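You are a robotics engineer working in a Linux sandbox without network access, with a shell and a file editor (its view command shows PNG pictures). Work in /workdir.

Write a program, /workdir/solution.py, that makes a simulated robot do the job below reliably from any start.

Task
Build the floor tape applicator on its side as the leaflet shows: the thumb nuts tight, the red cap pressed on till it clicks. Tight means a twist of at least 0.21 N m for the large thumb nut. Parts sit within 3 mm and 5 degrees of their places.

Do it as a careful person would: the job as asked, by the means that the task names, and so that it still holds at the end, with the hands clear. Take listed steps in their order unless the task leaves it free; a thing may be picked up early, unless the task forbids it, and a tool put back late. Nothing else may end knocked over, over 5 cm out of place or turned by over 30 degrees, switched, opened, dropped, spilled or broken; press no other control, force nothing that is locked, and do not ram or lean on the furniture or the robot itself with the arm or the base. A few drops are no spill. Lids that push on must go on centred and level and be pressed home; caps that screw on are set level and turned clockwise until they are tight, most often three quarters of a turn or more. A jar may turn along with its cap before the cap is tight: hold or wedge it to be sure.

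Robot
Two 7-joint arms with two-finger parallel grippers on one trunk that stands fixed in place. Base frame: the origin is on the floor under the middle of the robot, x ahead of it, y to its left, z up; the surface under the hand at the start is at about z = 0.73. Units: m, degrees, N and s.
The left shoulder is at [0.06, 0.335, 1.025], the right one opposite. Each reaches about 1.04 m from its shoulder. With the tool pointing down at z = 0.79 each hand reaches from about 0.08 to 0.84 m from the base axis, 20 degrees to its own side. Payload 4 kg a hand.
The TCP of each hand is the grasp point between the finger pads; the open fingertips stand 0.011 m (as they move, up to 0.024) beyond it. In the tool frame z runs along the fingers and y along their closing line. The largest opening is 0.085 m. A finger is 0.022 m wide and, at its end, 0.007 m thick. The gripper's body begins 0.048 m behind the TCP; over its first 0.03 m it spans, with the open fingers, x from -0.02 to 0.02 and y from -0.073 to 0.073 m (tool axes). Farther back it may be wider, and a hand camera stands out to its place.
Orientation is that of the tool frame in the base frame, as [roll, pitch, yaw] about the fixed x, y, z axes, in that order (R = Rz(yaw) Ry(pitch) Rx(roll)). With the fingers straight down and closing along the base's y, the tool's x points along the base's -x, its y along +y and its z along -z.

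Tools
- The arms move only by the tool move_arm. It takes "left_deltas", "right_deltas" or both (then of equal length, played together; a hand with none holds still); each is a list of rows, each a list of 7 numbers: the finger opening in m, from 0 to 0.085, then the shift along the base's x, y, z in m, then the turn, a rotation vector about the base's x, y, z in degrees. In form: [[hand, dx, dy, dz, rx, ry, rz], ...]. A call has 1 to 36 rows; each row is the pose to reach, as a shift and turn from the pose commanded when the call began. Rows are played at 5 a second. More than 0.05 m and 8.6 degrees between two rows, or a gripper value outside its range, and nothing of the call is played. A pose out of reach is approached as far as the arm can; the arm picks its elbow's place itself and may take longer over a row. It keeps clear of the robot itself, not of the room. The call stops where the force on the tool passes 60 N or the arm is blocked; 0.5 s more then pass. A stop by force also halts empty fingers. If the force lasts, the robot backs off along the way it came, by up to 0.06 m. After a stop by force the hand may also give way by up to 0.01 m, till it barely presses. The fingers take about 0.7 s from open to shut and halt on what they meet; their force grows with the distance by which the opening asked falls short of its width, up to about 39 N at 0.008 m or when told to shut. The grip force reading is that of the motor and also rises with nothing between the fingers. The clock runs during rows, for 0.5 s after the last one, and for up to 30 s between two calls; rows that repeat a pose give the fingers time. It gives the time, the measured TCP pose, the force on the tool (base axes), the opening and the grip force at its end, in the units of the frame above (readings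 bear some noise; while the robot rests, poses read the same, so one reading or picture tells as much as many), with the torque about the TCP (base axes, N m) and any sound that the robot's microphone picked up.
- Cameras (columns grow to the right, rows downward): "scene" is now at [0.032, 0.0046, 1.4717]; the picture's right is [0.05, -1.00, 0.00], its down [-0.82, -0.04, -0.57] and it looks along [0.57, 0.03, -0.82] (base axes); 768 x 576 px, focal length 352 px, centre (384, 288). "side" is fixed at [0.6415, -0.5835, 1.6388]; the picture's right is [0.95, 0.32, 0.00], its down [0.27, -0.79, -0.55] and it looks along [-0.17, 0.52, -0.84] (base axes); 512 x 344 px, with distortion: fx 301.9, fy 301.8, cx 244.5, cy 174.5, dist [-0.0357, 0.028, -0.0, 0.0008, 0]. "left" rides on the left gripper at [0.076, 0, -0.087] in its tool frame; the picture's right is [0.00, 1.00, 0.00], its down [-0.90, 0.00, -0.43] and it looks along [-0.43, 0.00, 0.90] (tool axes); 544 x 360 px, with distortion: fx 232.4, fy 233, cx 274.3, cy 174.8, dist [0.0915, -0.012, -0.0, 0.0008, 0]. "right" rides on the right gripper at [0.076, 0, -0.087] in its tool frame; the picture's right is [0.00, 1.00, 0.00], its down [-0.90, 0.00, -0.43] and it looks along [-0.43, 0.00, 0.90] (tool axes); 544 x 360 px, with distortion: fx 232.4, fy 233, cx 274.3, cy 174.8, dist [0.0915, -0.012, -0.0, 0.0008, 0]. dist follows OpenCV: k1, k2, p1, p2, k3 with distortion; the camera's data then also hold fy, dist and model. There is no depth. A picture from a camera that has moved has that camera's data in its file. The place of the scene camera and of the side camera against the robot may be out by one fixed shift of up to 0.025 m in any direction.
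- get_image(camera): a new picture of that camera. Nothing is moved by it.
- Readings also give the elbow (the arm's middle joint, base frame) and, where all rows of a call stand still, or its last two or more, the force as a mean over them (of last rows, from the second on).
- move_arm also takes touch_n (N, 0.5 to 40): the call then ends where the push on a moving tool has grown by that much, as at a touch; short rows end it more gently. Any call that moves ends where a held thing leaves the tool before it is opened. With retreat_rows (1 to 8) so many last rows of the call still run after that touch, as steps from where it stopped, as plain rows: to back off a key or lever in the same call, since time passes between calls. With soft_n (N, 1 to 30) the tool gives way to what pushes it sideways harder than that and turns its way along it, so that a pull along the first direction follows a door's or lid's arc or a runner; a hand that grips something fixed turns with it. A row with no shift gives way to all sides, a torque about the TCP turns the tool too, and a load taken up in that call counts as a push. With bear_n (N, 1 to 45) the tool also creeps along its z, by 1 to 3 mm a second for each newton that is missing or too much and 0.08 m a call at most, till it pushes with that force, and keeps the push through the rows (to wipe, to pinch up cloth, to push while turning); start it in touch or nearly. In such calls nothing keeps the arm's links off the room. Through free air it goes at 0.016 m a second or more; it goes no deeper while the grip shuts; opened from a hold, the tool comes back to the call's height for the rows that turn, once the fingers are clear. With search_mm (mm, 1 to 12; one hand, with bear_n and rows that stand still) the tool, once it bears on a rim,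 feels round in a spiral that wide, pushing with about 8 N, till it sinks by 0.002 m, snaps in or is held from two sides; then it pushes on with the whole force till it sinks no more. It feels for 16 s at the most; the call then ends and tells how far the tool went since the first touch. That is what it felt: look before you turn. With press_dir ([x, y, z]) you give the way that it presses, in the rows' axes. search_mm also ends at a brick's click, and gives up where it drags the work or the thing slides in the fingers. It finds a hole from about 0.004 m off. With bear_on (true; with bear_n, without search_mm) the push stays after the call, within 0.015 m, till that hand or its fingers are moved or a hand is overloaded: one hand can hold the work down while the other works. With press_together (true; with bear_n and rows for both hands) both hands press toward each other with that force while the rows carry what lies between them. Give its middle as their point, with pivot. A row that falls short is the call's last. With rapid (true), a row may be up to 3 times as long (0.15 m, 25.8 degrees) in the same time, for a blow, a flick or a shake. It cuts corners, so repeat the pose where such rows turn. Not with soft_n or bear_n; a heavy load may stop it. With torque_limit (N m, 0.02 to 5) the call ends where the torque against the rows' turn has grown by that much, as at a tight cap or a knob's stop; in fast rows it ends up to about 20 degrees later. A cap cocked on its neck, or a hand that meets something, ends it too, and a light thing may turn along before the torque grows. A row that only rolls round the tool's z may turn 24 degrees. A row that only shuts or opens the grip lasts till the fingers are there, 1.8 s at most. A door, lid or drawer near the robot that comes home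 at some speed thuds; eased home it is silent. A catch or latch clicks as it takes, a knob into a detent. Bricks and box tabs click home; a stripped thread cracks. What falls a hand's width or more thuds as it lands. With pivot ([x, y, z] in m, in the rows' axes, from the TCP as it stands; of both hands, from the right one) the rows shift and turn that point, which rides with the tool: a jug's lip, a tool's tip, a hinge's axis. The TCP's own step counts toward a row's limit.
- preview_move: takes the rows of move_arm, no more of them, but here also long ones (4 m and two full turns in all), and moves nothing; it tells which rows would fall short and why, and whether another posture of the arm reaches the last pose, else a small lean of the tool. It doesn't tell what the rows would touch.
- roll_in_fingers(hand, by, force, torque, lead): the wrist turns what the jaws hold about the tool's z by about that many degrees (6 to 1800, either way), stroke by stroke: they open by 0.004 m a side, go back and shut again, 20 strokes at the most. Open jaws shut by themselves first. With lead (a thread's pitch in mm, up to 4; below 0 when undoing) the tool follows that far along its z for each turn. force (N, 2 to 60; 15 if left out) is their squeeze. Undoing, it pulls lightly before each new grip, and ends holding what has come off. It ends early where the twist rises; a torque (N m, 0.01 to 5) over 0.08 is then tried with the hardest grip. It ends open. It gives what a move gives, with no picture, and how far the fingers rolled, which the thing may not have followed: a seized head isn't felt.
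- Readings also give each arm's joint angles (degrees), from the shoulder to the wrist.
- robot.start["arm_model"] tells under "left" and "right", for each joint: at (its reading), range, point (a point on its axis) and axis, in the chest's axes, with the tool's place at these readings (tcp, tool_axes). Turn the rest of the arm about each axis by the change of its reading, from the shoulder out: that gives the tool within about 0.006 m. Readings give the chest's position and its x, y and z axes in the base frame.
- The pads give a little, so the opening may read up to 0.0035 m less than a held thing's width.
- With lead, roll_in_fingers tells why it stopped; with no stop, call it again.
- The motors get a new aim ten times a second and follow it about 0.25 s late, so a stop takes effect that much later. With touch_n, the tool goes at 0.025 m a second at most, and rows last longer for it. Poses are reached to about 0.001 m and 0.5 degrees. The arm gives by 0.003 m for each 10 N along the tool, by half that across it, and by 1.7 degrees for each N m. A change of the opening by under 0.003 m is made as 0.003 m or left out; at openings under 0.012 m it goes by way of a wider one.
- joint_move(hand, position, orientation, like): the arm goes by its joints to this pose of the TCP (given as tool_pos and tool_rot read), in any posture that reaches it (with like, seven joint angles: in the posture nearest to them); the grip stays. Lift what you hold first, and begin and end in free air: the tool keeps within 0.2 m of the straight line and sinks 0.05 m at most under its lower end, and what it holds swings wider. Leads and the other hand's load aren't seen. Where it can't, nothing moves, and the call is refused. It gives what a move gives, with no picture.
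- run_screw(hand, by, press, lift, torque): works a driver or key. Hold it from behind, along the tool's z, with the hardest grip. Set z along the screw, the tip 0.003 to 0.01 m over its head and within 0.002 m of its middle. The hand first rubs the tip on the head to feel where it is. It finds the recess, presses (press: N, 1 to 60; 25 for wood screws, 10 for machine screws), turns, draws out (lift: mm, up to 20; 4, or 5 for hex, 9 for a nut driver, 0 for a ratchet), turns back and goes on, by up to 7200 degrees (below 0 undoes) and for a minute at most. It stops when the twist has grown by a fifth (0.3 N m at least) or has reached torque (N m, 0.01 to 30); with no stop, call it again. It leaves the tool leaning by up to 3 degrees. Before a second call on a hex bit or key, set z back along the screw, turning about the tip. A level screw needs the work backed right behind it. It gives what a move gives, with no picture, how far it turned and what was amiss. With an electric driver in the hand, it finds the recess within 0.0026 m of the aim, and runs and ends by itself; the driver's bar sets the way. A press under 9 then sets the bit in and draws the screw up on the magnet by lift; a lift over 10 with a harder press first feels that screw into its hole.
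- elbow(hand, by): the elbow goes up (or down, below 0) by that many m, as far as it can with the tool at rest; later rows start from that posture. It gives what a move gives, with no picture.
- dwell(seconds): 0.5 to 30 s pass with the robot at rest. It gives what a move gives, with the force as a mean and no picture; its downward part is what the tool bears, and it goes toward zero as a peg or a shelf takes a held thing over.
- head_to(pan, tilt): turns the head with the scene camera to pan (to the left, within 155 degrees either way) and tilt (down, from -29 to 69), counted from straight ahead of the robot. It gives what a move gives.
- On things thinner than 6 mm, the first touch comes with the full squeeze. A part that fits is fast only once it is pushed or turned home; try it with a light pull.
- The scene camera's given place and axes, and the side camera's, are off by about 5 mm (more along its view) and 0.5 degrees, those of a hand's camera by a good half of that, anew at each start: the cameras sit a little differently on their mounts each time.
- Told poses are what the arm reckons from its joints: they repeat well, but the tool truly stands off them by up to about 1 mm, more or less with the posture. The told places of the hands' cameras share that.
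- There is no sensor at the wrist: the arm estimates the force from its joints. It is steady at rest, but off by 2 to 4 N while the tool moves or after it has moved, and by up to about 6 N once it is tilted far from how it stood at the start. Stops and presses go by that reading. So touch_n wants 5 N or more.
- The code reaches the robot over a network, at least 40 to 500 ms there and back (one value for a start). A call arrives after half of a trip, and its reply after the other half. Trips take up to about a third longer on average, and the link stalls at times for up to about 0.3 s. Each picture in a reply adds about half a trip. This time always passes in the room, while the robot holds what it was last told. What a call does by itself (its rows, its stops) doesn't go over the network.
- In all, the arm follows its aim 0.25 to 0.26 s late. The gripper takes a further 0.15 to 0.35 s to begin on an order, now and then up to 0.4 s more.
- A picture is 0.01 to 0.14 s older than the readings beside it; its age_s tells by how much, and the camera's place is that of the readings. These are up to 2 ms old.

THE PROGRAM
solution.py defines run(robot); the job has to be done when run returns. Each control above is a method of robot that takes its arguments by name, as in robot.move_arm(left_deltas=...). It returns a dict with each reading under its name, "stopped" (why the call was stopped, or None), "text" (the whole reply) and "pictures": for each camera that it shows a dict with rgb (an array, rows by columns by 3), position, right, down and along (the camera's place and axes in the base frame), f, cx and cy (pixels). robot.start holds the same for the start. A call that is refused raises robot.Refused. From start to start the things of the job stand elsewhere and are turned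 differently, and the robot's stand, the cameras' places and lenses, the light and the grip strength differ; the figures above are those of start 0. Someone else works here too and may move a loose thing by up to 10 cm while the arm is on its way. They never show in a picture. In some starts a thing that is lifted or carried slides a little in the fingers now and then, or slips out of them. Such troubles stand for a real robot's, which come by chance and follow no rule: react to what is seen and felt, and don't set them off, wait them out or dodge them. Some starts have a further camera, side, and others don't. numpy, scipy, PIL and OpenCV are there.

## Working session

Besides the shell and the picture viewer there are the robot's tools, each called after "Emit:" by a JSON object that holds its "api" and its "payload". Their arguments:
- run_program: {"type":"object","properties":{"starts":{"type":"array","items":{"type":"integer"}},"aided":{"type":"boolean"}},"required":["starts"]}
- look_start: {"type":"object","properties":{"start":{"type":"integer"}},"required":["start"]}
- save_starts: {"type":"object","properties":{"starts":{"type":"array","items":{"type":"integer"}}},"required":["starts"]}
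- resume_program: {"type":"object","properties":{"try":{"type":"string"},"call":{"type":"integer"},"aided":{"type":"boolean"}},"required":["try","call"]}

Start 0 reads:
time: 0.0
left_tool_pos: [0.4401, 0.1334, 1.0555]
left_tool_rot: [-180.0, 0.0, -179.9]
left_wrist_force: [0.0, 0.0, 0.0]
left_wrist_torque: [0.0, 0.0, 0.0]
left_finger_gap: 0.0852
left_grip_force: 0.0
left_joint angles: [-2.5, 21.9, -43.7, 83.9, 15.2, 80.3, 138.4]
left_elbow: [0.213, 0.3439, 1.4169]
right_tool_pos: [0.4163, -0.195, 1.0774]
right_tool_rot: [179.9, 0.1, 180.0]
right_wrist_force: [0.0, 0.0, 0.0]
right_wrist_torque: [0.0, 0.0, 0.0]
right_finger_gap: 0.0852
right_grip_force: 0.0
right_joint angles: [-18.7, 15.5, -51.2, 88.8, 12.1, 81.5, 146.7]
right_elbow: [0.1601, -0.3719, 1.432]
chest position: [-0.0001, 0.0, 1.0247]
chest axes: [[1.0, 0.0004, 0.0], [-0.0004, 1.0, 0.0], [0.0, 0.0, 1.0]]
head pan, tilt: [3.0, 55.2]
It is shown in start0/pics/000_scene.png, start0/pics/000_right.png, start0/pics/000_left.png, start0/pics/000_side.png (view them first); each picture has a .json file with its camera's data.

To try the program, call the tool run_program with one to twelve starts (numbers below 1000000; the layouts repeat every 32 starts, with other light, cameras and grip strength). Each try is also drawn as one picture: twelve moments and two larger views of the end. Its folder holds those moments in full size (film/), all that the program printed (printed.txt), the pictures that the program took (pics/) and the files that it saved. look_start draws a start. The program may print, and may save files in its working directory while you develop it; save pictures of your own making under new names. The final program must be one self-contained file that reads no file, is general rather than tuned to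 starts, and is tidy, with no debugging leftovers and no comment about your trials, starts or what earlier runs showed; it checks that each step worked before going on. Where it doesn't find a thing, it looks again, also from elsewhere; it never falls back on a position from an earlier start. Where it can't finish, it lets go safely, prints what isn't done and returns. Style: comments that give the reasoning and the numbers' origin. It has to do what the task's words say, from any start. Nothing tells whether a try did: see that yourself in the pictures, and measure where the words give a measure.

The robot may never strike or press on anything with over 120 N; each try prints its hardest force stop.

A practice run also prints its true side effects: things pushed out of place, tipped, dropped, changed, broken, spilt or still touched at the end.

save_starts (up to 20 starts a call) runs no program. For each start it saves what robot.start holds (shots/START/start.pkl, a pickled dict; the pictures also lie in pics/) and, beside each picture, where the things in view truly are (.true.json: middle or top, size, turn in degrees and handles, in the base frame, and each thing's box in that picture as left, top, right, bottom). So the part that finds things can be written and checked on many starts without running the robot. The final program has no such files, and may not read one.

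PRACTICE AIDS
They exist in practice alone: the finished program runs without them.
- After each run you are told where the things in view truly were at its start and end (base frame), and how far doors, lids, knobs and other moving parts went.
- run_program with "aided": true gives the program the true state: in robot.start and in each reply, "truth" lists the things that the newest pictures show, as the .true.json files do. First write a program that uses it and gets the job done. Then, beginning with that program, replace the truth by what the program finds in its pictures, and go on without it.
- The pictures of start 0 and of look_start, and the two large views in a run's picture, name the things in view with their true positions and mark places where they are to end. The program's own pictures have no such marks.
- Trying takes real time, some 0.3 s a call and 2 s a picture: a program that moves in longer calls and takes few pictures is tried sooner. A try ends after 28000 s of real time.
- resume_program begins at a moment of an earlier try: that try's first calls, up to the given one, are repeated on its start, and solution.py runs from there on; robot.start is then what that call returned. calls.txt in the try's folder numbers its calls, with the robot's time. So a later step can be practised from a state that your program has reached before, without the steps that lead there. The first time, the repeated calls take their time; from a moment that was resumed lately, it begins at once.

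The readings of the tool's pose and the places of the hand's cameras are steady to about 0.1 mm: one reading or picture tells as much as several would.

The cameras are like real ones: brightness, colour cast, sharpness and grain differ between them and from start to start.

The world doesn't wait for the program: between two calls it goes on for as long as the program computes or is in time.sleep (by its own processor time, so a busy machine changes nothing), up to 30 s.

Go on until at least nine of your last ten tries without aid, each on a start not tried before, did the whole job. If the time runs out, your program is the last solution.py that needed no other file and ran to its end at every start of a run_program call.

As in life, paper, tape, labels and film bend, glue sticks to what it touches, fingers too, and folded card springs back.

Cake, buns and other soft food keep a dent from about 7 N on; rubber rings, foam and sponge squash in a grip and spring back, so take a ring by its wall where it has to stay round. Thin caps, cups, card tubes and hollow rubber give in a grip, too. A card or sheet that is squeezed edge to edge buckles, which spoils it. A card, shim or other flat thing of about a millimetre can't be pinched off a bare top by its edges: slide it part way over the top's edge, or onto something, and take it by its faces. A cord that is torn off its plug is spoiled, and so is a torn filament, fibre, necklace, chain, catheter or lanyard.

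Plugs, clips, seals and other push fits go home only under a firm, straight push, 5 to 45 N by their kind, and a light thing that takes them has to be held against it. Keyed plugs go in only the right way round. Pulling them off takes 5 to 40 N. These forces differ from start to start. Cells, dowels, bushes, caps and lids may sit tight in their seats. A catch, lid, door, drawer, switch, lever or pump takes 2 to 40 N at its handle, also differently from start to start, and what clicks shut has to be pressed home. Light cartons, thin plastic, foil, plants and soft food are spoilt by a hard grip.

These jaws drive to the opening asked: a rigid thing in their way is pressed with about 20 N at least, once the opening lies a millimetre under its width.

```bash
cd /workdir; ls -laR . | head -50; cat start0/pics/*.json
```

```text
.:
total 16
drwxr-xr-x  4 agent agent 4096 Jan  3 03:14 .
drwxr-xr-x 22 root  root  4096 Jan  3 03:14 ..
drwxr-xr-x  2 agent agent 4096 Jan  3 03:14 pics
drwxr-xr-x  3 agent agent 4096 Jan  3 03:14 start0

./pics:
total 8
drwxr-xr-x 2 agent agent 4096 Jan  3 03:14 .
drwxr-xr-x 4 agent agent 4096 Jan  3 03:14 ..

./start0:
total 12
drwxr-xr-x 3 agent agent 4096 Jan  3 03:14 .
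drwxr-xr-x 4 agent agent 4096 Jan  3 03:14 ..
drwxr-xr-x 2 agent agent 4096 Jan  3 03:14 pics

./start0/pics:
total 1472
drwxr-xr-x 2 agent agent   4096 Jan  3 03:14 .
drwxr-xr-x 3 agent agent   4096 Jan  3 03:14 ..
-rw-r--r-- 1 agent agent    271 Jan  1  1970 000_left.json
-rw-r--r-- 1 agent agent 278617 Jan  1  1970 000_left.png
-rw-r--r-- 1 agent agent    272 Jan  1  1970 000_right.json
-rw-r--r-- 1 agent agent 291695 Jan  1  1970 000_right.png
-rw-r--r-- 1 agent agent    196 Jan  1  1970 000_scene.json
-rw-r--r-- 1 agent agent 627809 Jan  1  1970 000_scene.png
-rw-r--r-- 1 agent agent    272 Jan  1  1970 000_side.json
-rw-r--r-- 1 agent agent 273147 Jan  1  1970 000_side.png
{"position": [0.3633, 0.1328, 1.1424], "right": [0.001, 1.0, -0.0017], "down": [0.9025, -0.0002, 0.4307], "along": [0.4307, -0.0019, -0.9025], "f": 232.4, "cx": 274.3, "cy": 174.8, "fy": 233.0, "dist": [0.0915, -0.012, -0.0, 0.0008, 0], "model": "radial", "age_s": 0.047}{"position": [0.3401, -0.195, 1.1633], "right": [0.0014, 1.0, -0.0005], "down": [0.9017, -0.0011, 0.4323], "along": [0.4323, -0.0011, -0.9017], "f": 232.4, "cx": 274.3, "cy": 174.8, "fy": 233.0, "dist": [0.0915, -0.012, -0.0, 0.0008, 0], "model": "radial", "age_s": 0.037}{"position": [0.032, 0.0046, 1.4717], "right": [0.0524, -0.9986, 0.0], "down": [-0.8201, -0.043, -0.5705], "along": [0.5697, 0.0299, -0.8213], "f": 351.7, "cx": 384.0, "cy": 288.0, "age_s": 0.044}{"position": [0.6415, -0.5835, 1.6388], "right": [0.9481, 0.3181, 0.0], "down": [0.2662, -0.7935, -0.5473], "along": [-0.1741, 0.5188, -0.837], "f": 301.9, "cx": 244.5, "cy": 174.5, "fy": 301.8, "dist": [-0.0357, 0.028, -0.0, 0.0008, 0], "model": "radial", "age_s": 0.059}
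```

View /workdir/start0/pics/000_scene.png

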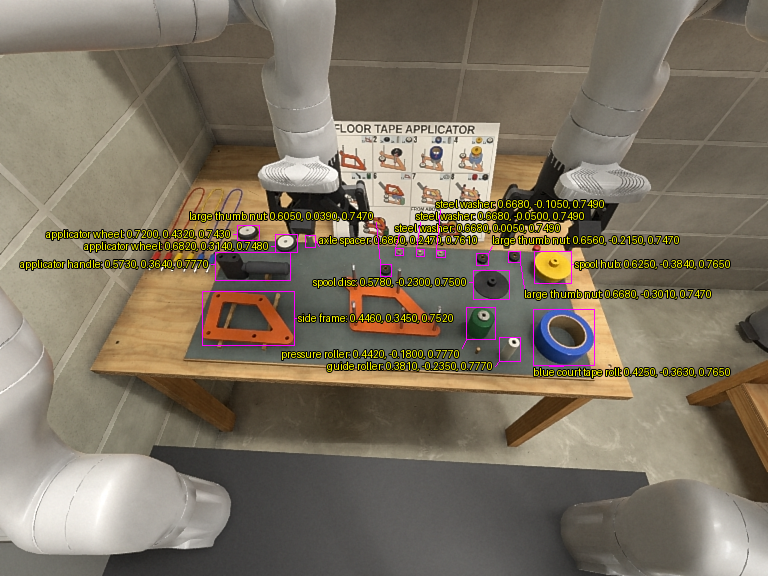

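View /workdir/start0/pics/000_right.png

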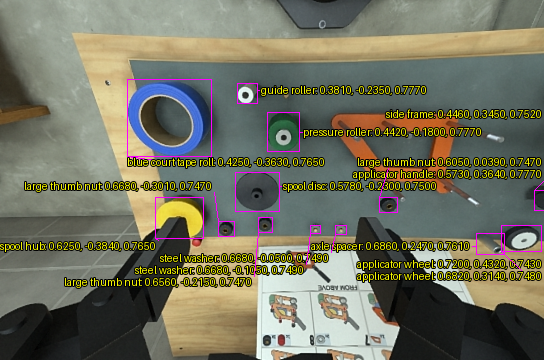

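View /workdir/start0/pics/000_left.png

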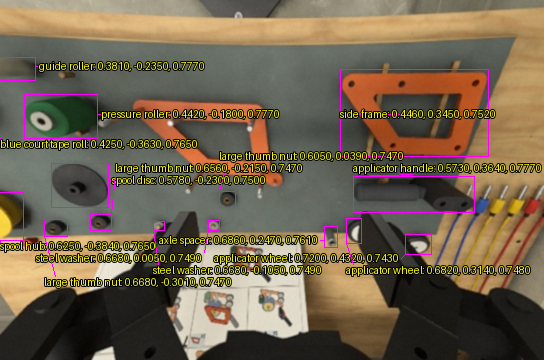

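View /workdir/start0/pics/000_side.png

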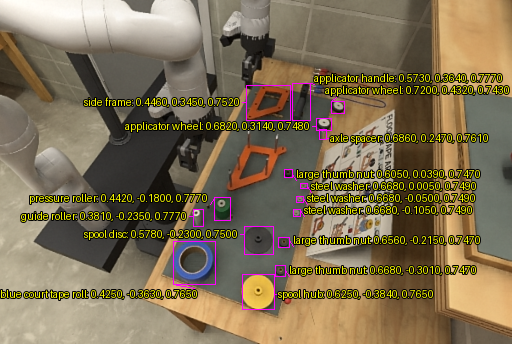

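Emit:
{"api": "save_starts", "payload": {"starts": [0,1,2,3,4,5,6,7,8,9,10,11,12,13,14,15]}}

```text
shots/0: start.pkl, pics/000_scene.true.json, pics/000_right.true.json, pics/000_left.true.json, pics/000_side.true.json
shots/1: start.pkl, pics/000_scene.true.json, pics/000_right.true.json, pics/000_left.true.json, pics/000_side.true.json
shots/2: start.pkl, pics/000_scene.true.json, pics/000_right.true.json, pics/000_left.true.json, pics/000_side.true.json
shots/3: start.pkl, pics/000_scene.true.json, pics/000_right.true.json, pics/000_left.true.json, pics/000_side.true.json
shots/4: start.pkl, pics/000_scene.true.json, pics/000_right.true.json, pics/000_left.true.json, pics/000_side.true.json
shots/5: start.pkl, pics/000_scene.true.json, pics/000_right.true.json, pics/000_left.true.json, pics/000_side.true.json
shots/6: start.pkl, pics/000_scene.true.json, pics/000_right.true.json, pics/000_left.true.json, pics/000_side.true.json
shots/7: start.pkl, pics/000_scene.true.json, pics/000_right.true.json, pics/000_left.true.json, pics/000_side.true.json
shots/8: start.pkl, pics/000_scene.true.json, pics/000_right.true.json, pics/000_left.true.json, pics/000_side.true.json
shots/9: start.pkl, pics/000_scene.true.json, pics/000_right.true.json, pics/000_left.true.json, pics/000_side.true.json
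shots/10: start.pkl, pics/000_scene.true.json, pics/000_right.true.json, pics/000_left.true.json, pics/000_side.true.json
shots/11: start.pkl, pics/000_scene.true.json, pics/000_right.true.json, pics/000_left.true.json, pics/000_side.true.json
shots/12: start.pkl, pics/000_scene.true.json, pics/000_right.true.json, pics/000_left.true.json, pics/000_side.true.json
shots/13: start.pkl, pics/000_scene.true.json, pics/000_right.true.json, pics/000_left.true.json, pics/000_side.true.json
shots/14: start.pkl, pics/000_scene.true.json, pics/000_right.true.json, pics/000_left.true.json, pics/000_side.true.json
shots/15: start.pkl, pics/000_scene.true.json, pics/000_right.true.json, pics/000_left.true.json, pics/000_side.true.json
```

```bash
cd /workdir; ls -R shots | head -40; nproc; free -g; python3 -c "import cv2,scipy,numpy,sys;print(cv2.__version__,scipy.__version__,numpy.__version__,sys.version)"; pip list 2>/dev/null
```

```text
shots:
0
1
10
11
12
13
14
15
2
3
4
5
6
7
8
9

shots/0:
pics
start.pkl

shots/0/pics:
000_left.json
000_left.png
000_left.true.json
000_right.json
000_right.png
000_right.true.json
000_scene.json
000_scene.png
000_scene.true.json
000_side.json
000_side.png
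000_side.true.json

shots/1:
pics
start.pkl

2
               total        used        free      shared  buff/cache   available
Mem:               3           0           3           0           0           3
Swap:              0           0           0
4.12.0 1.16.1 2.3.5 3.13.15 (main, Aug  5 2026, 12:25:43) [GCC 15.3.0]
```

```bash
cd /workdir; cat shots/0/pics/000_scene.true.json; python3 -c "
import pickle
d=pickle.load(open('shots/0/start.pkl','rb'))
for k,v in d.items():
    if k=='pictures':
        for c,p in v.items(): print(c,{a:(b if a!='rgb' else b.shape) for a,b in p.items()})
    else: print(k,':',v)
"
```

```text
{"time_s": 0.0, "things": [{"name": "applicator wheel", "centre": [0.72, 0.432, 0.743], "size": [0.058, 0.058, 0.016], "yaw": -86.0, "tilt": 12, "foot_top_z": [0.729, 0.758], "box": [237, 225, 259, 240]}, {"name": "applicator wheel", "centre": [0.682, 0.314, 0.748], "size": [0.058, 0.058, 0.016], "yaw": -172.0, "tilt": 0, "foot_top_z": [0.74, 0.756], "box": [275, 234, 297, 252]}, {"name": "axle spacer", "centre": [0.686, 0.247, 0.761], "size": [0.018, 0.018, 0.042], "yaw": -58.0, "tilt": 0, "foot_top_z": [0.74, 0.782], "box": [305, 235, 315, 247]}, {"name": "pressure roller", "centre": [0.442, -0.18, 0.777], "size": [0.05, 0.05, 0.074], "yaw": 92.0, "tilt": 0, "foot_top_z": [0.74, 0.814], "box": [466, 307, 495, 339]}, {"name": "guide roller", "centre": [0.381, -0.235, 0.777], "size": [0.022, 0.022, 0.074], "yaw": 75.0, "tilt": 0, "foot_top_z": [0.74, 0.814], "box": [499, 337, 520, 361]}, {"name": "spool disc", "centre": [0.578, -0.23, 0.75], "size": [0.09, 0.09, 0.02], "yaw": -90.0, "tilt": 0, "foot_top_z": [0.74, 0.76], "box": [473, 270, 509, 299]}, {"name": "blue court tape roll", "centre": [0.425, -0.363, 0.765], "size": [0.112, 0.112, 0.05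], "yaw": -4.0, "tilt": 0, "foot_top_z": [0.74, 0.79], "box": [533, 309, 594, 365]}, {"name": "spool hub", "centre": [0.625, -0.384, 0.765], "size": [0.09, 0.09, 0.049], "yaw": 79.0, "tilt": 0, "foot_top_z": [0.74, 0.789], "box": [534, 251, 571, 283]}, {"name": "applicator handle", "centre": [0.573, 0.364, 0.777], "size": [0.171, 0.034, 0.074], "yaw": -90.0, "tilt": 0, "foot_top_z": [0.74, 0.814], "box": [215, 252, 290, 280]}, {"name": "side frame", "centre": [0.446, 0.345, 0.752], "size": [0.218, 0.132, 0.008], "yaw": -90.0, "tilt": 0, "foot_top_z": [0.748, 0.756], "box": [202, 291, 294, 345]}, {"name": "steel washer", "centre": [0.668, 0.005, 0.749], "size": [0.022, 0.022, 0.002], "yaw": -90.0, "tilt": 0, "foot_top_z": [0.748, 0.75], "box": [395, 248, 403, 255]}, {"name": "steel washer", "centre": [0.668, -0.05, 0.749], "size": [0.022, 0.022, 0.002], "yaw": -90.0, "tilt": 0, "foot_top_z": [0.748, 0.75], "box": [416, 249, 424, 256]}, {"name": "steel washer", "centre": [0.668, -0.105, 0.749], "size": [0.022, 0.022, 0.002], "yaw": -90.0, "tilt": 0, "foot_top_z": [0.748, 0.75], "box": [436, 250, 445, 257]}, {"name": "large thumb nut", "centre": [0.605, 0.039, 0.747], "size": [0.03, 0.03, 0.014], "yaw": 105.0, "tilt": 0, "foot_top_z": [0.74, 0.754], "box": [380, 264, 391, 276]}, {"name": "large thumb nut", "centre": [0.656, -0.215, 0.747], "size": [0.03, 0.03, 0.014], "yaw": 109.0, "tilt": 0, "foot_top_z": [0.74, 0.754], "box": [476, 253, 488, 265]}, {"name": "large thumb nut", "centre": [0.668, -0.301, 0.747], "size": [0.03, 0.03, 0.014], "yaw": -90.0, "tilt": 0, "foot_top_z": [0.74, 0.754], "box": [508, 251, 520, 262]}]}stopped : None
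text : time: 0.0
left_tool_pos: [0.4401, 0.1334, 1.0555]
left_tool_rot: [-180.0, 0.0, -179.9]
left_wrist_force: [0.0, 0.0, 0.0]
left_wrist_torque: [0.0, 0.0, 0.0]
left_finger_gap: 0.0852
left_grip_force: 0.0
left_joint angles: [-2.5, 21.9, -43.7, 83.9, 15.2, 80.3, 138.4]
left_elbow: [0.213, 0.3439, 1.4169]
right_tool_pos: [0.4163, -0.195, 1.0774]
right_tool_rot: [179.9, 0.1, 180.0]
right_wrist_force: [0.0, 0.0, 0.0]
right_wrist_torque: [0.0, 0.0, 0.0]
right_finger_gap: 0.0852
right_grip_force: 0.0
right_joint angles: [-18.7, 15.5, -51.2, 88.8, 12.1, 81.5, 146.7]
right_elbow: [0.1601, -0.3719, 1.432]
chest position: [-0.0001, 0.0, 1.0247]
chest axes: [[1.0, 0.0004, 0.0], [-0.0004, 1.0, 0.0], [0.0, 0.0, 1.0]]
head pan, tilt: [3.0, 55.2]
time : 0.0
left_tool_pos : [0.4401, 0.1334, 1.0555]
left_tool_rot : [-180.0, 0.0, -179.9]
left_wrist_force : [0.0, 0.0, 0.0]
left_wrist_torque : [0.0, 0.0, 0.0]
left_finger_gap : 0.0852
left_grip_force : 0.0
left_joint angles : [-2.5, 21.9, -43.7, 83.9, 15.2, 80.3, 138.4]
left_elbow : [0.213, 0.3439, 1.4169]
right_tool_pos : [0.4163, -0.195, 1.0774]
right_tool_rot : [179.9, 0.1, 180.0]
right_wrist_force : [0.0, 0.0, 0.0]
right_wrist_torque : [0.0, 0.0, 0.0]
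right_finger_gap : 0.0852
right_grip_force : 0.0
right_joint angles : [-18.7, 15.5, -51.2, 88.8, 12.1, 81.5, 146.7]
right_elbow : [0.1601, -0.3719, 1.432]
chest position : [-0.0001, 0.0, 1.0247]
chest axes : [[1.0, 0.0004, 0.0], [-0.0004, 1.0, 0.0], [0.0, 0.0, 1.0]]
head pan, tilt : [3.0, 55.2]
scene {'position': array([0.032 , 0.0046, 1.4717]), 'right': array([ 0.0524, -0.9986,  0.    ]), 'down': array([-0.8201, -0.043 , -0.5705]), 'along': array([ 0.5697,  0.0299, -0.8213]), 'f': 351.7, 'cx': 384.0, 'cy': 288.0, 'age_s': 0.044, 'rgb': (576, 768, 3)}
right {'position': array([ 0.3401, -0.195 ,  1.1633]), 'right': array([ 1.4e-03,  1.0e+00, -5.0e-04]), 'down': array([ 0.9017, -0.0011,  0.4323]), 'along': array([ 0.4323, -0.0011, -0.9017]), 'f': 232.4, 'cx': 274.3, 'cy': 174.8, 'fy': 233.0, 'dist': array([ 0.0915, -0.012 , -0.    ,  0.0008,  0.    ]), 'model': 'radial', 'age_s': 0.037, 'rgb': (360, 544, 3)}
left {'position': array([0.3633, 0.1328, 1.1424]), 'right': array([ 0.001 ,  1.    , -0.0017]), 'down': array([ 9.025e-01, -2.000e-04,  4.307e-01]), 'along': array([ 0.4307, -0.0019, -0.9025]), 'f': 232.4, 'cx': 274.3, 'cy': 174.8, 'fy': 233.0, 'dist': array([ 0.0915, -0.012 , -0.    ,  0.0008,  0.    ]), 'model': 'radial', 'age_s': 0.047, 'rgb': (360, 544, 3)}
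side {'position': array([ 0.6415, -0.5835,  1.6388]), 'right': array([0.9481, 0.3181, 0.    ]), 'down': array([ 0.2662, -0.7935, -0.5473]), 'along': array([-0.1741,  0.5188, -0.837 ]), 'f': 301.9, 'cx': 244.5, 'cy': 174.5, 'fy': 301.8, 'dist': array([-0.0357,  0.028 , -0.    ,  0.0008,  0.    ]), 'model': 'radial', 'age_s': 0.059, 'rgb': (344, 512, 3)}
arm_model : {'left': {'at': [-2.54, 21.94, -43.66, 83.87, 15.18, 80.27, 138.36], 'range': [[-175.0, 175.0], [-126.0, 126.0], [-175.0, 175.0], [2.0, 145.0], [-175.0, 175.0], [-117.0, 117.0], [-175.0, 175.0]], 'point': [[0.06, 0.33, -0.1284], [0.0598, 0.3354, 0.0], [0.138, 0.3452, 0.1951], [0.2127, 0.3439, 0.3919], [0.3624, 0.2027, 0.3582], [0.4403, 0.1333, 0.3402], [0.4401, 0.1333, 0.1728]], 'axis': [[0.0, 0.0, -1.0], [-0.0443, 0.999, 0.0], [0.3733, 0.0166, 0.9276], [0.6076, 0.7512, -0.2579], [0.7369, -0.6543, -0.1697], [0.664, 0.7478, 0.0], [-0.0005, 0.0005, -1.0]], 'slides': [False, False, False, False, False, False, False], 'tcp': [0.4401, 0.1333, 0.0307], 'tool_axes': [[-1.0, -0.0006, 0.0005], [-0.0006, 1.0, 0.0005], [-0.0005, 0.0005, -1.0]]}, 'right': {'at': [-18.65, 15.49, -51.17, 88.75, 12.11, 81.48, 146.72], 'range': [[-175.0, 175.0], [-126.0, 126.0], [-175.0, 175.0], [2.0, 145.0], [-175.0, 175.0], [-117.0, 117.0], [-175.0, 175.0]], 'point': [[0.06, -0.33, -0.1284], [0.0583, -0.3351, 0.0], [0.1095, -0.3591, 0.2027], [0.1595, -0.3718, 0.4068], [0.3286, -0.2533, 0.3776], [0.4161, -0.1957, 0.3621], [0.4162, -0.1953, 0.1946]], 'axis': [[0.0, 0.0, 1.0], [0.3199, 0.9475, 0.0], [-0.2531, 0.0854, -0.9637], [-0.5107, 0.8342, 0.2081], [-0.827, -0.5429, 0.1465], [-0.5487, 0.836, 0.0005], [-0.0011, -0.0014, 1.0]], 'slides': [False, False, False, False, False, False, False], 'tcp': [0.4164, -0.1951, 0.0526], 'tool_axes': [[-1.0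, 0.0, -0.0011], [0.0, 1.0, 0.0014], [0.0011, 0.0014, -1.0]]}}
```

```bash
cd /workdir; mkdir -p v; python3 -c "
from PIL import Image
im=Image.open('shots/0/pics/000_scene.png').crop((150,100,650,400)).resize((1500,900),Image.LANCZOS); im.save('v/a.png')
W=Image.new('RGB',(4*460,4*300))
for i in range(16):
    W.paste(Image.open(f'shots/{i}/pics/000_scene.png').crop((160,110,620,410)),(i%4*460,i//4*300))
W.save('v/b.png')
"
```

```text
(no output)
```

View /workdir/v/a.png

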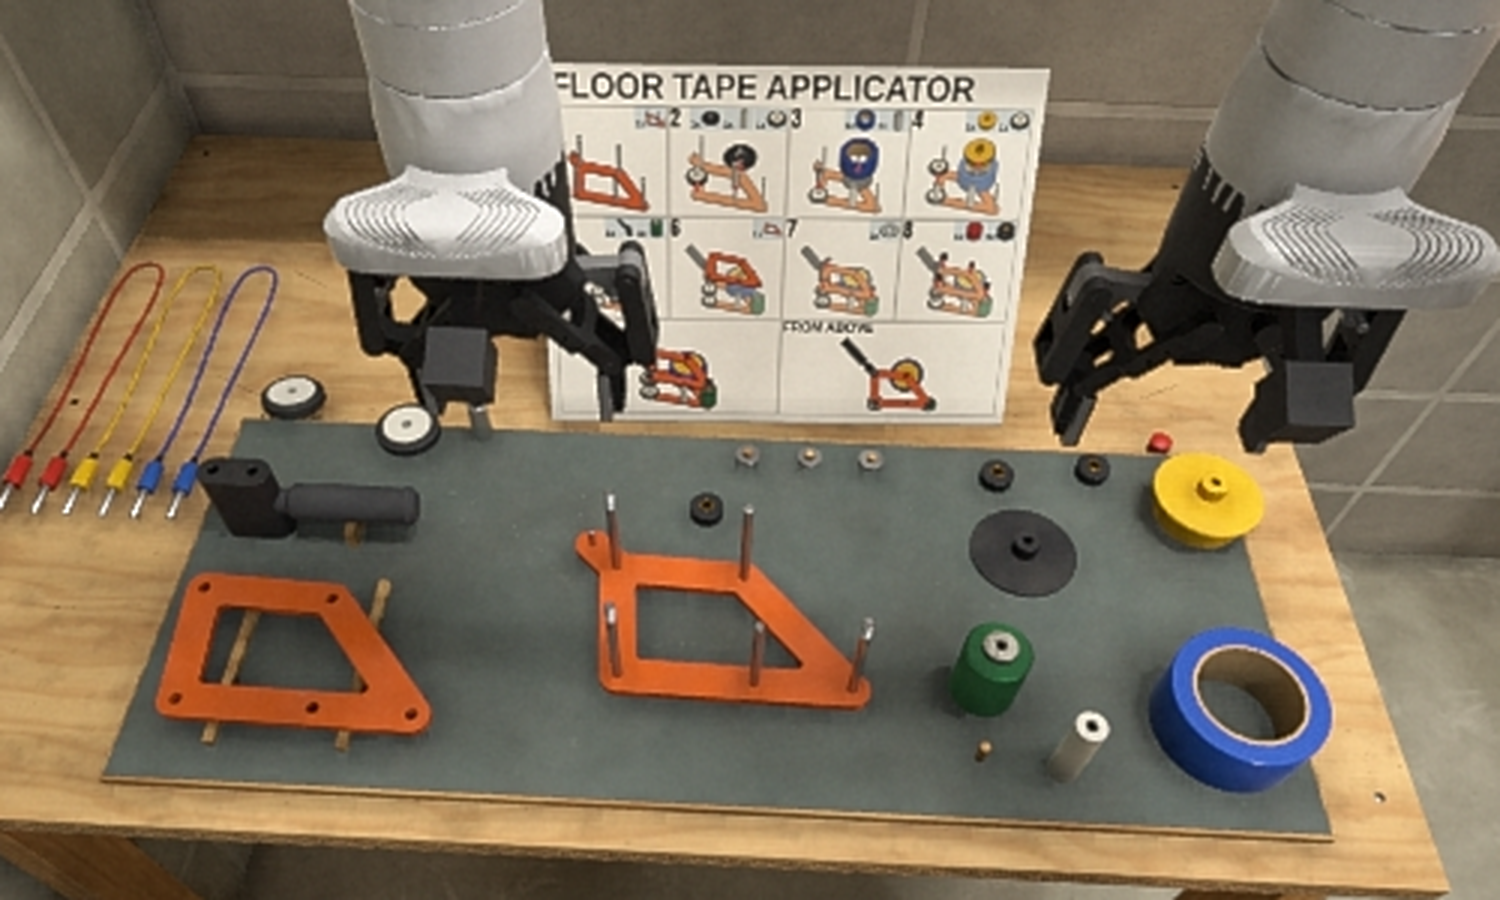

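View /workdir/v/b.png

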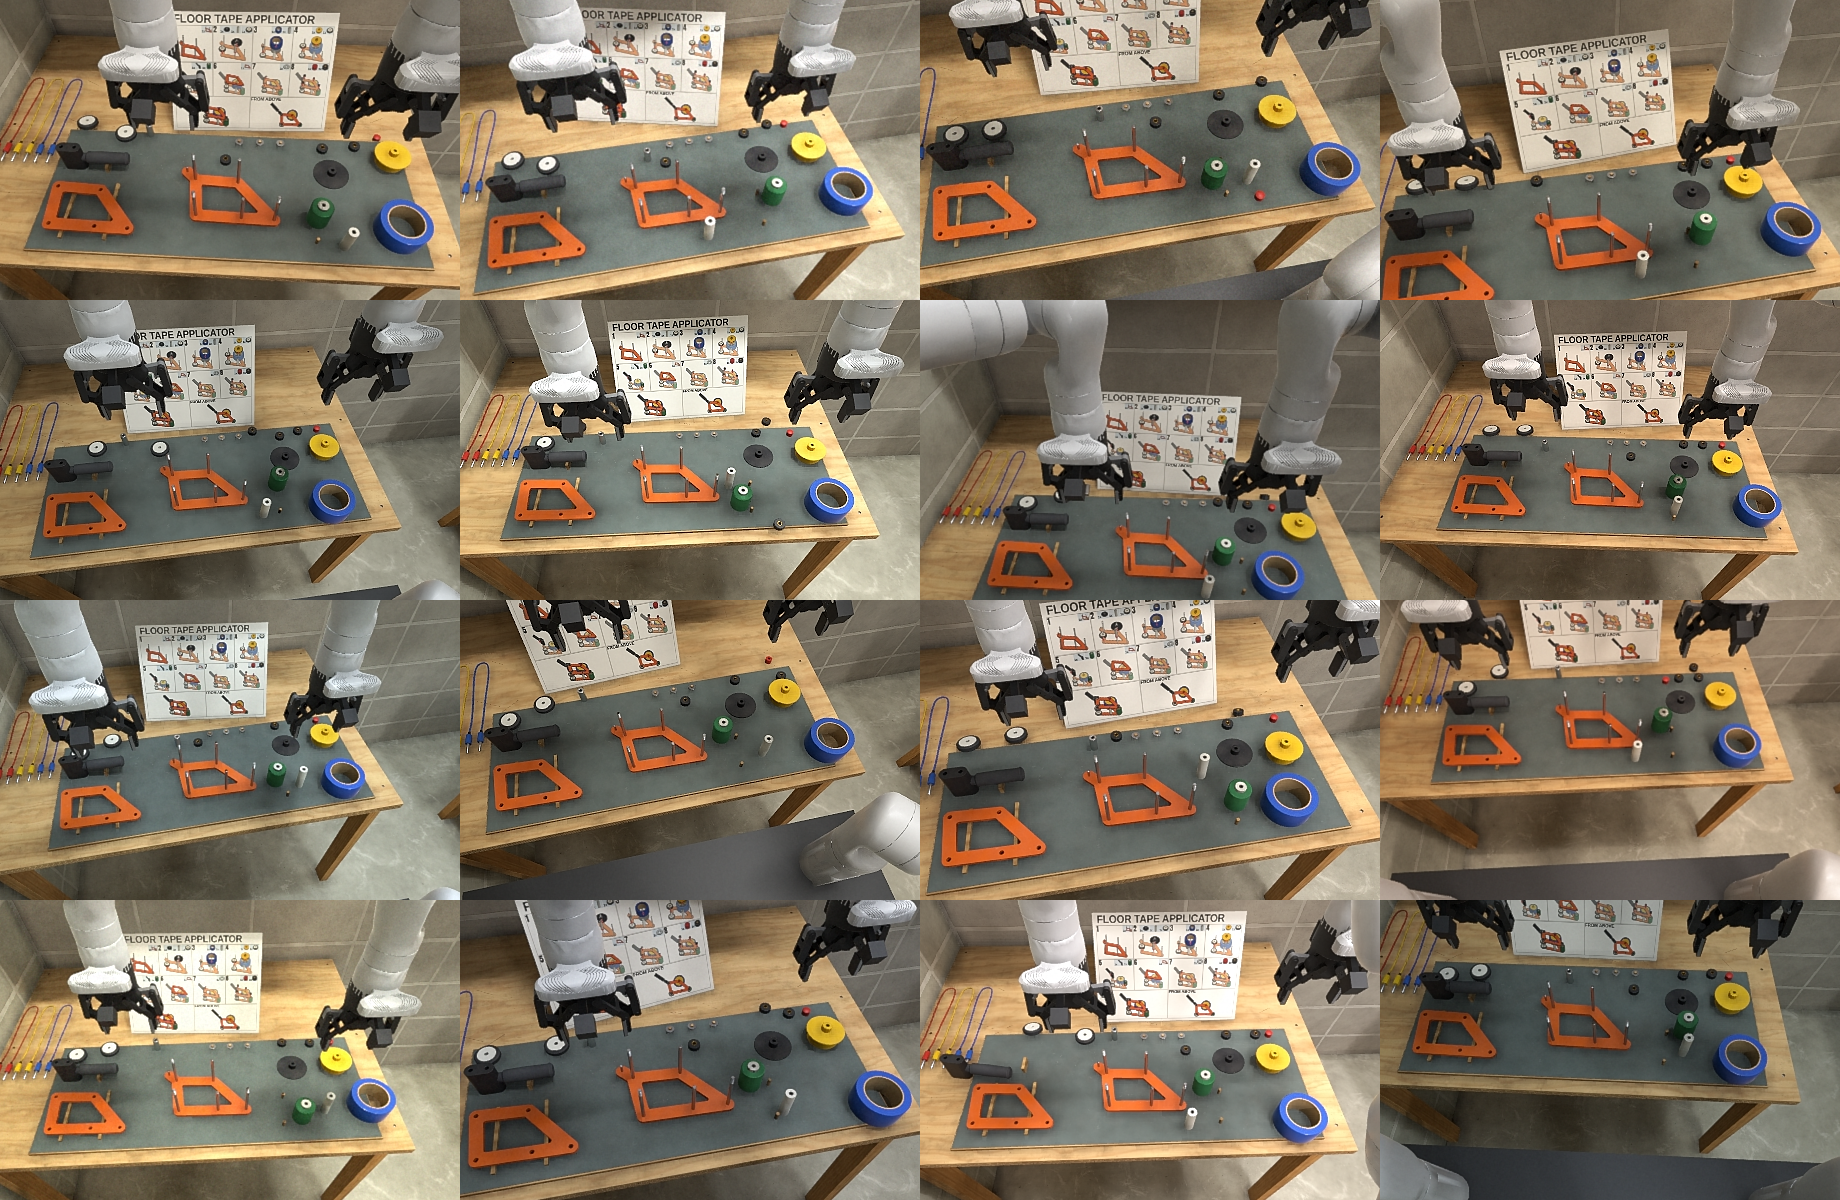

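```bash
cd /workdir; cat > tr.py <<'E'
import json,glob,sys
def truth(s):
    out={}
    for f in glob.glob(f'shots/{s}/pics/*.true.json'):
        for t in json.load(open(f))['things']:
            out[(t['name'],tuple(t['centre']))]=t
    return list(out.values())
if __name__=='__main__':
    import collections
    D=collections.defaultdict(list)
    for s in range(int(sys.argv[1])):
        for t in truth(s): D[t['name']].append((s,t))
    for n,l in D.items():
        print(n,l[0][1]['size'], set(k for s,t in l for k in t))
        print('   ',' | '.join(f"{s}:{t['centre'][0]:.3f},{t['centre'][1]:.3f},{t['centre'][2]:.3f},y{t['yaw']:.0f}"+(f",T{t['tilt']}" if t['tilt'] else '') for s,t in l))
E
python3 tr.py 16; python3 -c "
import pickle
for s in range(16):
    d=pickle.load(open(f'shots/{s}/start.pkl','rb'))
    print(s,[(c,d[c]['rgb'].shape[:2],d[c]['f']) for c in ('scene','left','right','side') if c in d],d['left_tool_pos'],d['right_tool_pos'],d['head pan, tilt'],d['chest position'])
"
```

```text
applicator wheel [0.058, 0.058, 0.016] {'box', 'centre', 'size', 'foot_top_z', 'tilt', 'yaw', 'name'}
    0:0.720,0.432,0.743,y-86,T12 | 0:0.682,0.314,0.748,y-172 | 1:0.685,0.322,0.748,y119 | 1:0.653,0.230,0.748,y-90 | 2:0.603,0.320,0.748,y-90 | 2:0.603,0.230,0.748,y-90 | 3:0.763,0.321,0.745,y114,T15 | 3:0.754,0.205,0.747,y15,T21 | 4:0.645,0.096,0.748,y-3 | 4:0.668,0.289,0.748,y5 | 5:0.703,0.370,0.748,y-90 | 5:0.774,0.284,0.743,y-126,T11 | 6:0.703,0.370,0.748,y-90 | 6:0.739,0.270,0.748,y-162 | 7:0.762,0.416,0.745,y-127,T15 | 7:0.769,0.301,0.744,y-175,T13 | 8:0.753,0.320,0.748,y-90 | 8:0.792,0.221,0.748,y-72 | 9:0.603,0.370,0.748,y-90 | 9:0.642,0.275,0.748,y-92 | 10:0.715,0.325,0.744,y128,T14 | 10:0.726,0.208,0.743,y77,T11 | 11:0.703,0.370,0.748,y-90 | 11:0.780,0.282,0.738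,y-67 | 12:0.703,0.420,0.748,y-90 | 12:0.725,0.325,0.748,y153 | 13:0.663,0.334,0.748,y-58 | 13:0.666,0.177,0.748,y171 | 14:0.674,0.127,0.748,y-92 | 14:0.711,0.286,0.745,y-170,T16 | 15:0.637,0.468,0.748,y9 | 15:0.653,0.380,0.748,y-90
axle spacer [0.018, 0.018, 0.042] {'box', 'centre', 'size', 'foot_top_z', 'tilt', 'yaw', 'name'}
    0:0.686,0.247,0.761,y-58 | 1:0.630,-0.031,0.761,y-165 | 2:0.598,-0.028,0.761,y68 | 3:0.734,0.148,0.761,y-177 | 4:0.684,0.202,0.761,y-38 | 5:0.706,0.193,0.761,y-78 | 6:0.772,0.203,0.738,y-88,T90 | 7:0.684,0.214,0.761,y-48 | 8:0.741,0.013,0.761,y-171 | 9:0.642,0.162,0.761,y21 | 10:0.651,0.013,0.761,y-109 | 11:0.746,0.089,0.761,y-123 | 12:0.725,0.177,0.761,y-31 | 13:0.659,0.095,0.761,y162 | 14:0.669,0.040,0.761,y170 | 15:0.637,0.126,0.761,y-130
pressure roller [0.05, 0.05, 0.074] {'box', 'centre', 'size', 'foot_top_z', 'tilt', 'yaw', 'name'}
    0:0.442,-0.180,0.777,y92 | 1:0.452,-0.315,0.777,y-90 | 2:0.377,-0.253,0.777,y-50 | 3:0.505,-0.308,0.777,y-163 | 4:0.473,-0.235,0.777,y-90 | 5:0.459,-0.196,0.777,y-169 | 6:0.532,-0.186,0.777,y92 | 7:0.523,-0.185,0.777,y-90 | 8:0.541,-0.252,0.777,y-167 | 9:0.434,-0.195,0.777,y-179 | 10:0.436,-0.285,0.777,y7 | 11:0.536,-0.203,0.777,y-4 | 12:0.455,-0.224,0.777,y-49 | 13:0.479,-0.241,0.777,y6 | 14:0.484,-0.190,0.777,y-99 | 15:0.478,-0.177,0.777,y6
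guide roller [0.022, 0.022, 0.074] {'box', 'centre', 'size', 'foot_top_z', 'tilt', 'yaw', 'name'}
    0:0.381,-0.235,0.777,y75 | 1:0.382,-0.141,0.777,y-174 | 2:0.367,-0.333,0.777,y51 | 3:0.441,-0.157,0.777,y-55 | 4:0.386,-0.180,0.777,y105 | 5:0.522,-0.175,0.777,y-13 | 6:0.434,-0.135,0.777,y-150 | 7:0.459,-0.178,0.777,y-23 | 8:0.519,-0.320,0.777,y-46 | 9:0.363,-0.292,0.777,y139 | 10:0.525,-0.230,0.777,y-80 | 11:0.438,-0.123,0.777,y117 | 12:0.475,-0.291,0.777,y-144 | 13:0.400,-0.295,0.777,y106 | 14:0.381,-0.145,0.777,y2 | 15:0.421,-0.174,0.777,y-164
spool disc [0.09, 0.09, 0.02] {'box', 'centre', 'size', 'foot_top_z', 'tilt', 'yaw', 'name'}
    0:0.578,-0.230,0.750,y-90 | 1:0.578,-0.330,0.750,y-90 | 2:0.528,-0.330,0.750,y-90 | 3:0.628,-0.330,0.750,y-90 | 4:0.567,-0.284,0.750,y85 | 5:0.628,-0.280,0.750,y-90 | 6:0.628,-0.280,0.750,y-90 | 7:0.628,-0.230,0.750,y-90 | 8:0.678,-0.330,0.750,y-90 | 9:0.528,-0.280,0.750,y-90 | 10:0.578,-0.330,0.750,y-90 | 11:0.628,-0.280,0.750,y-90 | 12:0.628,-0.230,0.750,y-90 | 13:0.578,-0.330,0.750,y-90 | 14:0.578,-0.280,0.750,y-90 | 15:0.578,-0.180,0.750,y-90
blue court tape roll [0.112, 0.112, 0.05] {'box', 'centre', 'size', 'foot_top_z', 'tilt', 'yaw', 'name'}
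    0:0.425,-0.363,0.765,y-4 | 1:0.429,-0.490,0.765,y-19 | 2:0.351,-0.513,0.765,y114 | 3:0.480,-0.501,0.765,y-8 | 4:0.391,-0.366,0.765,y-67 | 5:0.448,-0.429,0.765,y57 | 6:0.474,-0.308,0.765,y-42 | 7:0.476,-0.405,0.765,y-37 | 8:0.502,-0.441,0.765,y-42 | 9:0.352,-0.467,0.765,y116 | 10:0.414,-0.398,0.765,y-92 | 11:0.451,-0.399,0.765,y52 | 12:0.486,-0.412,0.765,y-147 | 13:0.381,-0.496,0.765,y1 | 14:0.382,-0.413,0.765,y-22 | 15:0.395,-0.302,0.765,y-105
spool hub [0.09, 0.09, 0.049] {'box', 'centre', 'size', 'foot_top_z', 'tilt', 'yaw', 'name'}
    0:0.625,-0.384,0.765,y79 | 1:0.578,-0.455,0.765,y-90 | 2:0.528,-0.455,0.765,y-90 | 3:0.628,-0.455,0.765,y-90 | 4:0.578,-0.405,0.765,y-90 | 5:0.623,-0.429,0.765,y127 | 6:0.628,-0.405,0.765,y-90 | 7:0.628,-0.355,0.765,y-90 | 8:0.678,-0.455,0.765,y-90 | 9:0.528,-0.405,0.765,y-90 | 10:0.556,-0.442,0.765,y13 | 11:0.627,-0.392,0.765,y3 | 12:0.628,-0.355,0.765,y-90 | 13:0.578,-0.455,0.765,y-90 | 14:0.564,-0.393,0.765,y85 | 15:0.578,-0.305,0.765,y-90
applicator handle [0.171, 0.034, 0.074] {'box', 'centre', 'size', 'foot_top_z', 'tilt', 'yaw', 'name'}
    0:0.573,0.364,0.777,y-90 | 1:0.573,0.264,0.777,y-90 | 2:0.523,0.264,0.777,y-90 | 3:0.623,0.264,0.777,y-90 | 4:0.573,0.314,0.777,y-90 | 5:0.623,0.314,0.777,y-90 | 6:0.623,0.313,0.777,y-90 | 7:0.623,0.364,0.777,y-90 | 8:0.673,0.264,0.777,y-90 | 9:0.523,0.314,0.777,y-90 | 10:0.573,0.263,0.777,y-90 | 11:0.623,0.314,0.777,y-90 | 12:0.623,0.364,0.777,y-90 | 13:0.573,0.264,0.777,y-90 | 14:0.553,0.400,0.764,y-96,T5 | 15:0.573,0.414,0.777,y-90
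side frame [0.218, 0.132, 0.008] {'box', 'centre', 'size', 'foot_top_z', 'tilt', 'yaw', 'name'}
    0:0.446,0.345,0.752,y-90 | 1:0.446,0.245,0.752,y-90 | 2:0.396,0.245,0.752,y-90 | 3:0.496,0.245,0.752,y-90 | 4:0.446,0.295,0.752,y-90 | 5:0.496,0.295,0.752,y-90 | 6:0.496,0.295,0.752,y-90 | 7:0.496,0.345,0.752,y-90 | 8:0.546,0.245,0.752,y-90 | 9:0.396,0.295,0.752,y-90 | 10:0.446,0.245,0.752,y-90 | 11:0.496,0.295,0.752,y-90 | 12:0.496,0.345,0.752,y-90 | 13:0.446,0.245,0.752,y-90 | 14:0.446,0.295,0.752,y-90 | 15:0.446,0.395,0.752,y-90
steel washer [0.022, 0.022, 0.002] {'box', 'centre', 'size', 'foot_top_z', 'tilt', 'yaw', 'name'}
    0:0.668,0.005,0.749,y-90 | 0:0.668,-0.050,0.749,y-90 | 0:0.668,-0.105,0.749,y-90 | 1:0.668,-0.095,0.749,y-90 | 1:0.668,-0.150,0.749,y-90 | 1:0.668,-0.205,0.749,y-90 | 2:0.618,-0.095,0.749,y-90 | 2:0.618,-0.150,0.749,y-90 | 2:0.618,-0.205,0.749,y-90 | 3:0.718,-0.095,0.749,y-90 | 3:0.718,-0.150,0.749,y-90 | 3:0.718,-0.205,0.749,y-90 | 4:0.668,-0.045,0.749,y-90 | 4:0.668,-0.100,0.749,y-90 | 4:0.668,-0.155,0.749,y-90 | 5:0.718,-0.045,0.749,y-90 | 5:0.718,-0.155,0.749,y-90 | 6:0.718,-0.045,0.749,y-90 | 6:0.718,-0.100,0.749,y-90 | 6:0.718,-0.155,0.749,y-90 | 7:0.718,0.005,0.749,y-90 | 7:0.718,-0.050,0.749,y-90 | 7:0.718,-0.105,0.749,y-90 | 8:0.768,-0.095,0.749,y-90 | 8:0.768,-0.150,0.749,y-90 | 8:0.768,-0.205,0.749,y-90 | 9:0.618,-0.045,0.749,y-90 | 9:0.618,-0.100,0.749,y-90 | 9:0.618,-0.155,0.749,y-90 | 10:0.668,-0.095,0.749,y-90 | 10:0.668,-0.150,0.749,y-90 | 10:0.668,-0.205,0.749,y-90 | 11:0.718,-0.045,0.749,y-90 | 11:0.718,-0.100,0.749,y-90 | 11:0.718,-0.155,0.749,y-90 | 12:0.718,0.005,0.749,y-90 | 12:0.718,-0.050,0.749,y-90 | 12:0.718,-0.105,0.749,y-90 | 13:0.668,-0.095,0.749,y-90 | 13:0.668,-0.150,0.749,y-90 | 13:0.668,-0.205,0.749,y-90 | 14:0.668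,-0.045,0.749,y-90 | 14:0.668,-0.100,0.749,y-90 | 14:0.668,-0.155,0.749,y-90 | 15:0.668,0.055,0.749,y-90 | 15:0.668,0.000,0.749,y-90 | 15:0.668,-0.055,0.749,y-90
large thumb nut [0.03, 0.03, 0.014] {'box', 'centre', 'size', 'foot_top_z', 'tilt', 'yaw', 'name'}
    0:0.605,0.039,0.747,y105 | 0:0.656,-0.215,0.747,y109 | 0:0.668,-0.301,0.747,y-90 | 1:0.608,-0.075,0.747,y143 | 1:0.672,-0.307,0.747,y91 | 1:0.694,-0.381,0.747,y-178 | 2:0.559,-0.160,0.747,y1 | 2:0.618,-0.338,0.747,y-90 | 2:0.644,-0.462,0.747,y-137 | 3:0.730,0.036,0.747,y-150 | 3:0.718,-0.338,0.747,y-90 | 3:0.718,-0.401,0.747,y-90 | 4:0.684,-0.203,0.747,y-37 | 4:0.653,-0.287,0.747,y-172 | 4:0.668,-0.351,0.747,y-90 | 5:0.778,-0.336,0.737,y47 | 5:0.392,-0.289,0.747,y169 | 5:0.718,-0.289,0.747,y80 | 6:0.726,-0.201,0.747,y13 | 6:0.718,-0.288,0.747,y-90 | 6:0.755,-0.349,0.744,y164,T36 | 7:0.659,-0.062,0.747,y106 | 7:0.718,-0.238,0.747,y-90 | 7:0.718,-0.301,0.747,y-90 | 8:0.736,-0.051,0.747,y168 | 8:0.767,-0.318,0.747,y-45 | 8:0.768,-0.401,0.747,y-90 | 9:0.571,-0.125,0.747,y134 | 9:0.618,-0.288,0.747,y-90 | 9:0.604,-0.429,0.747,y100 | 10:0.675,-0.046,0.747,y23 | 10:0.668,-0.338,0.747,y-90 | 10:0.709,-0.382,0.743,y171,T26 | 11:0.772,-0.348,0.737,y-49 | 11:0.718,-0.288,0.747,y-90 | 11:0.718,-0.351,0.747,y-90 | 12:0.780,-0.362,0.737,y-139 | 12:0.724,-0.214,0.747,y119 | 12:0.718,-0.301,0.747,y-90 | 13:0.609,-0.143,0.747,y-22 | 13:0.696,-0.347,0.747,y-146 | 13:0.668,-0.401,0.747,y-90 | 14:0.614,-0.162,0.747,y-168 | 14:0.668,-0.288,0.747,y-90 | 14:0.667,-0.375,0.747,y-177 | 15:0.610,-0.051,0.747,y17 | 15:0.668,-0.188,0.747,y-90 | 15:0.676,-0.268,0.747,y-52
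spool cap [0.02, 0.02, 0.017] {'box', 'centre', 'size', 'foot_top_z', 'tilt', 'yaw', 'name'}
    5:0.712,-0.396,0.749,y12
0 [] [0.4401, 0.1334, 1.0555] [0.4163, -0.195, 1.0774] [3.0, 55.2] [-0.0001, 0.0, 1.0247]
1 [] [0.4552, 0.0656, 1.0792] [0.466, -0.2802, 1.0278] [-10.6, 55.3] [-0.0001, 0.0001, 1.0249]
2 [] [0.5347, 0.0981, 0.9959] [0.4213, -0.3444, 1.0751] [-10.4, 61.0] [-0.0, 0.0001, 1.0248]
3 [] [0.5232, 0.1461, 0.9867] [0.4687, -0.2744, 1.0154] [-10.0, 47.9] [-0.0, 0.0, 1.0247]
4 [] [0.452, 0.0866, 1.0934] [0.4431, -0.3147, 1.093] [-7.2, 56.3] [-0.0001, 0.0, 1.0247]
5 [] [0.4428, 0.1232, 1.0481] [0.4529, -0.2992, 1.0646] [-2.8, 53.8] [0.0001, 0.0, 1.0249]
6 [] [0.4476, 0.1066, 1.0666] [0.423, -0.1804, 1.0799] [1.9, 44.5] [0.0001, -0.0001, 1.0249]
7 [] [0.5172, 0.1697, 1.0425] [0.5028, -0.2071, 1.0147] [1.6, 53.0] [-0.0002, -0.0001, 1.0248]
8 [] [0.4403, 0.1322, 1.074] [0.4656, -0.2808, 1.022] [-10.6, 52.6] [-0.0, 0.0001, 1.0246]
9 [] [0.4556, 0.0636, 1.0956] [0.4456, -0.312, 1.0543] [-12.0, 65.3] [-0.0, -0.0, 1.0248]
10 [] [0.5333, 0.1028, 0.9936] [0.4882, -0.3622, 1.0647] [-9.5, 55.7] [-0.0, 0.0001, 1.025]
11 [] [0.5044, 0.2022, 1.0296] [0.4894, -0.2368, 1.0557] [-2.3, 63.6] [-0.0, 0.0001, 1.0248]
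12 [] [0.5177, 0.1657, 1.0344] [0.4703, -0.2723, 1.0091] [-2.7, 53.3] [-0.0, 0.0001, 1.0248]
13 [] [0.4566, 0.0551, 1.0068] [0.5183, -0.3584, 1.0143] [-10.8, 55.7] [0.0, 0.0001, 1.0249]
14 [] [0.4513, 0.0887, 1.033] [0.4861, -0.3395, 1.058] [-2.6, 55.9] [0.0001, -0.0, 1.0249]
15 [] [0.4802, 0.2551, 1.0173] [0.425, -0.1758, 1.072] [2.1, 65.4] [-0.0, 0.0002, 1.0248]
```

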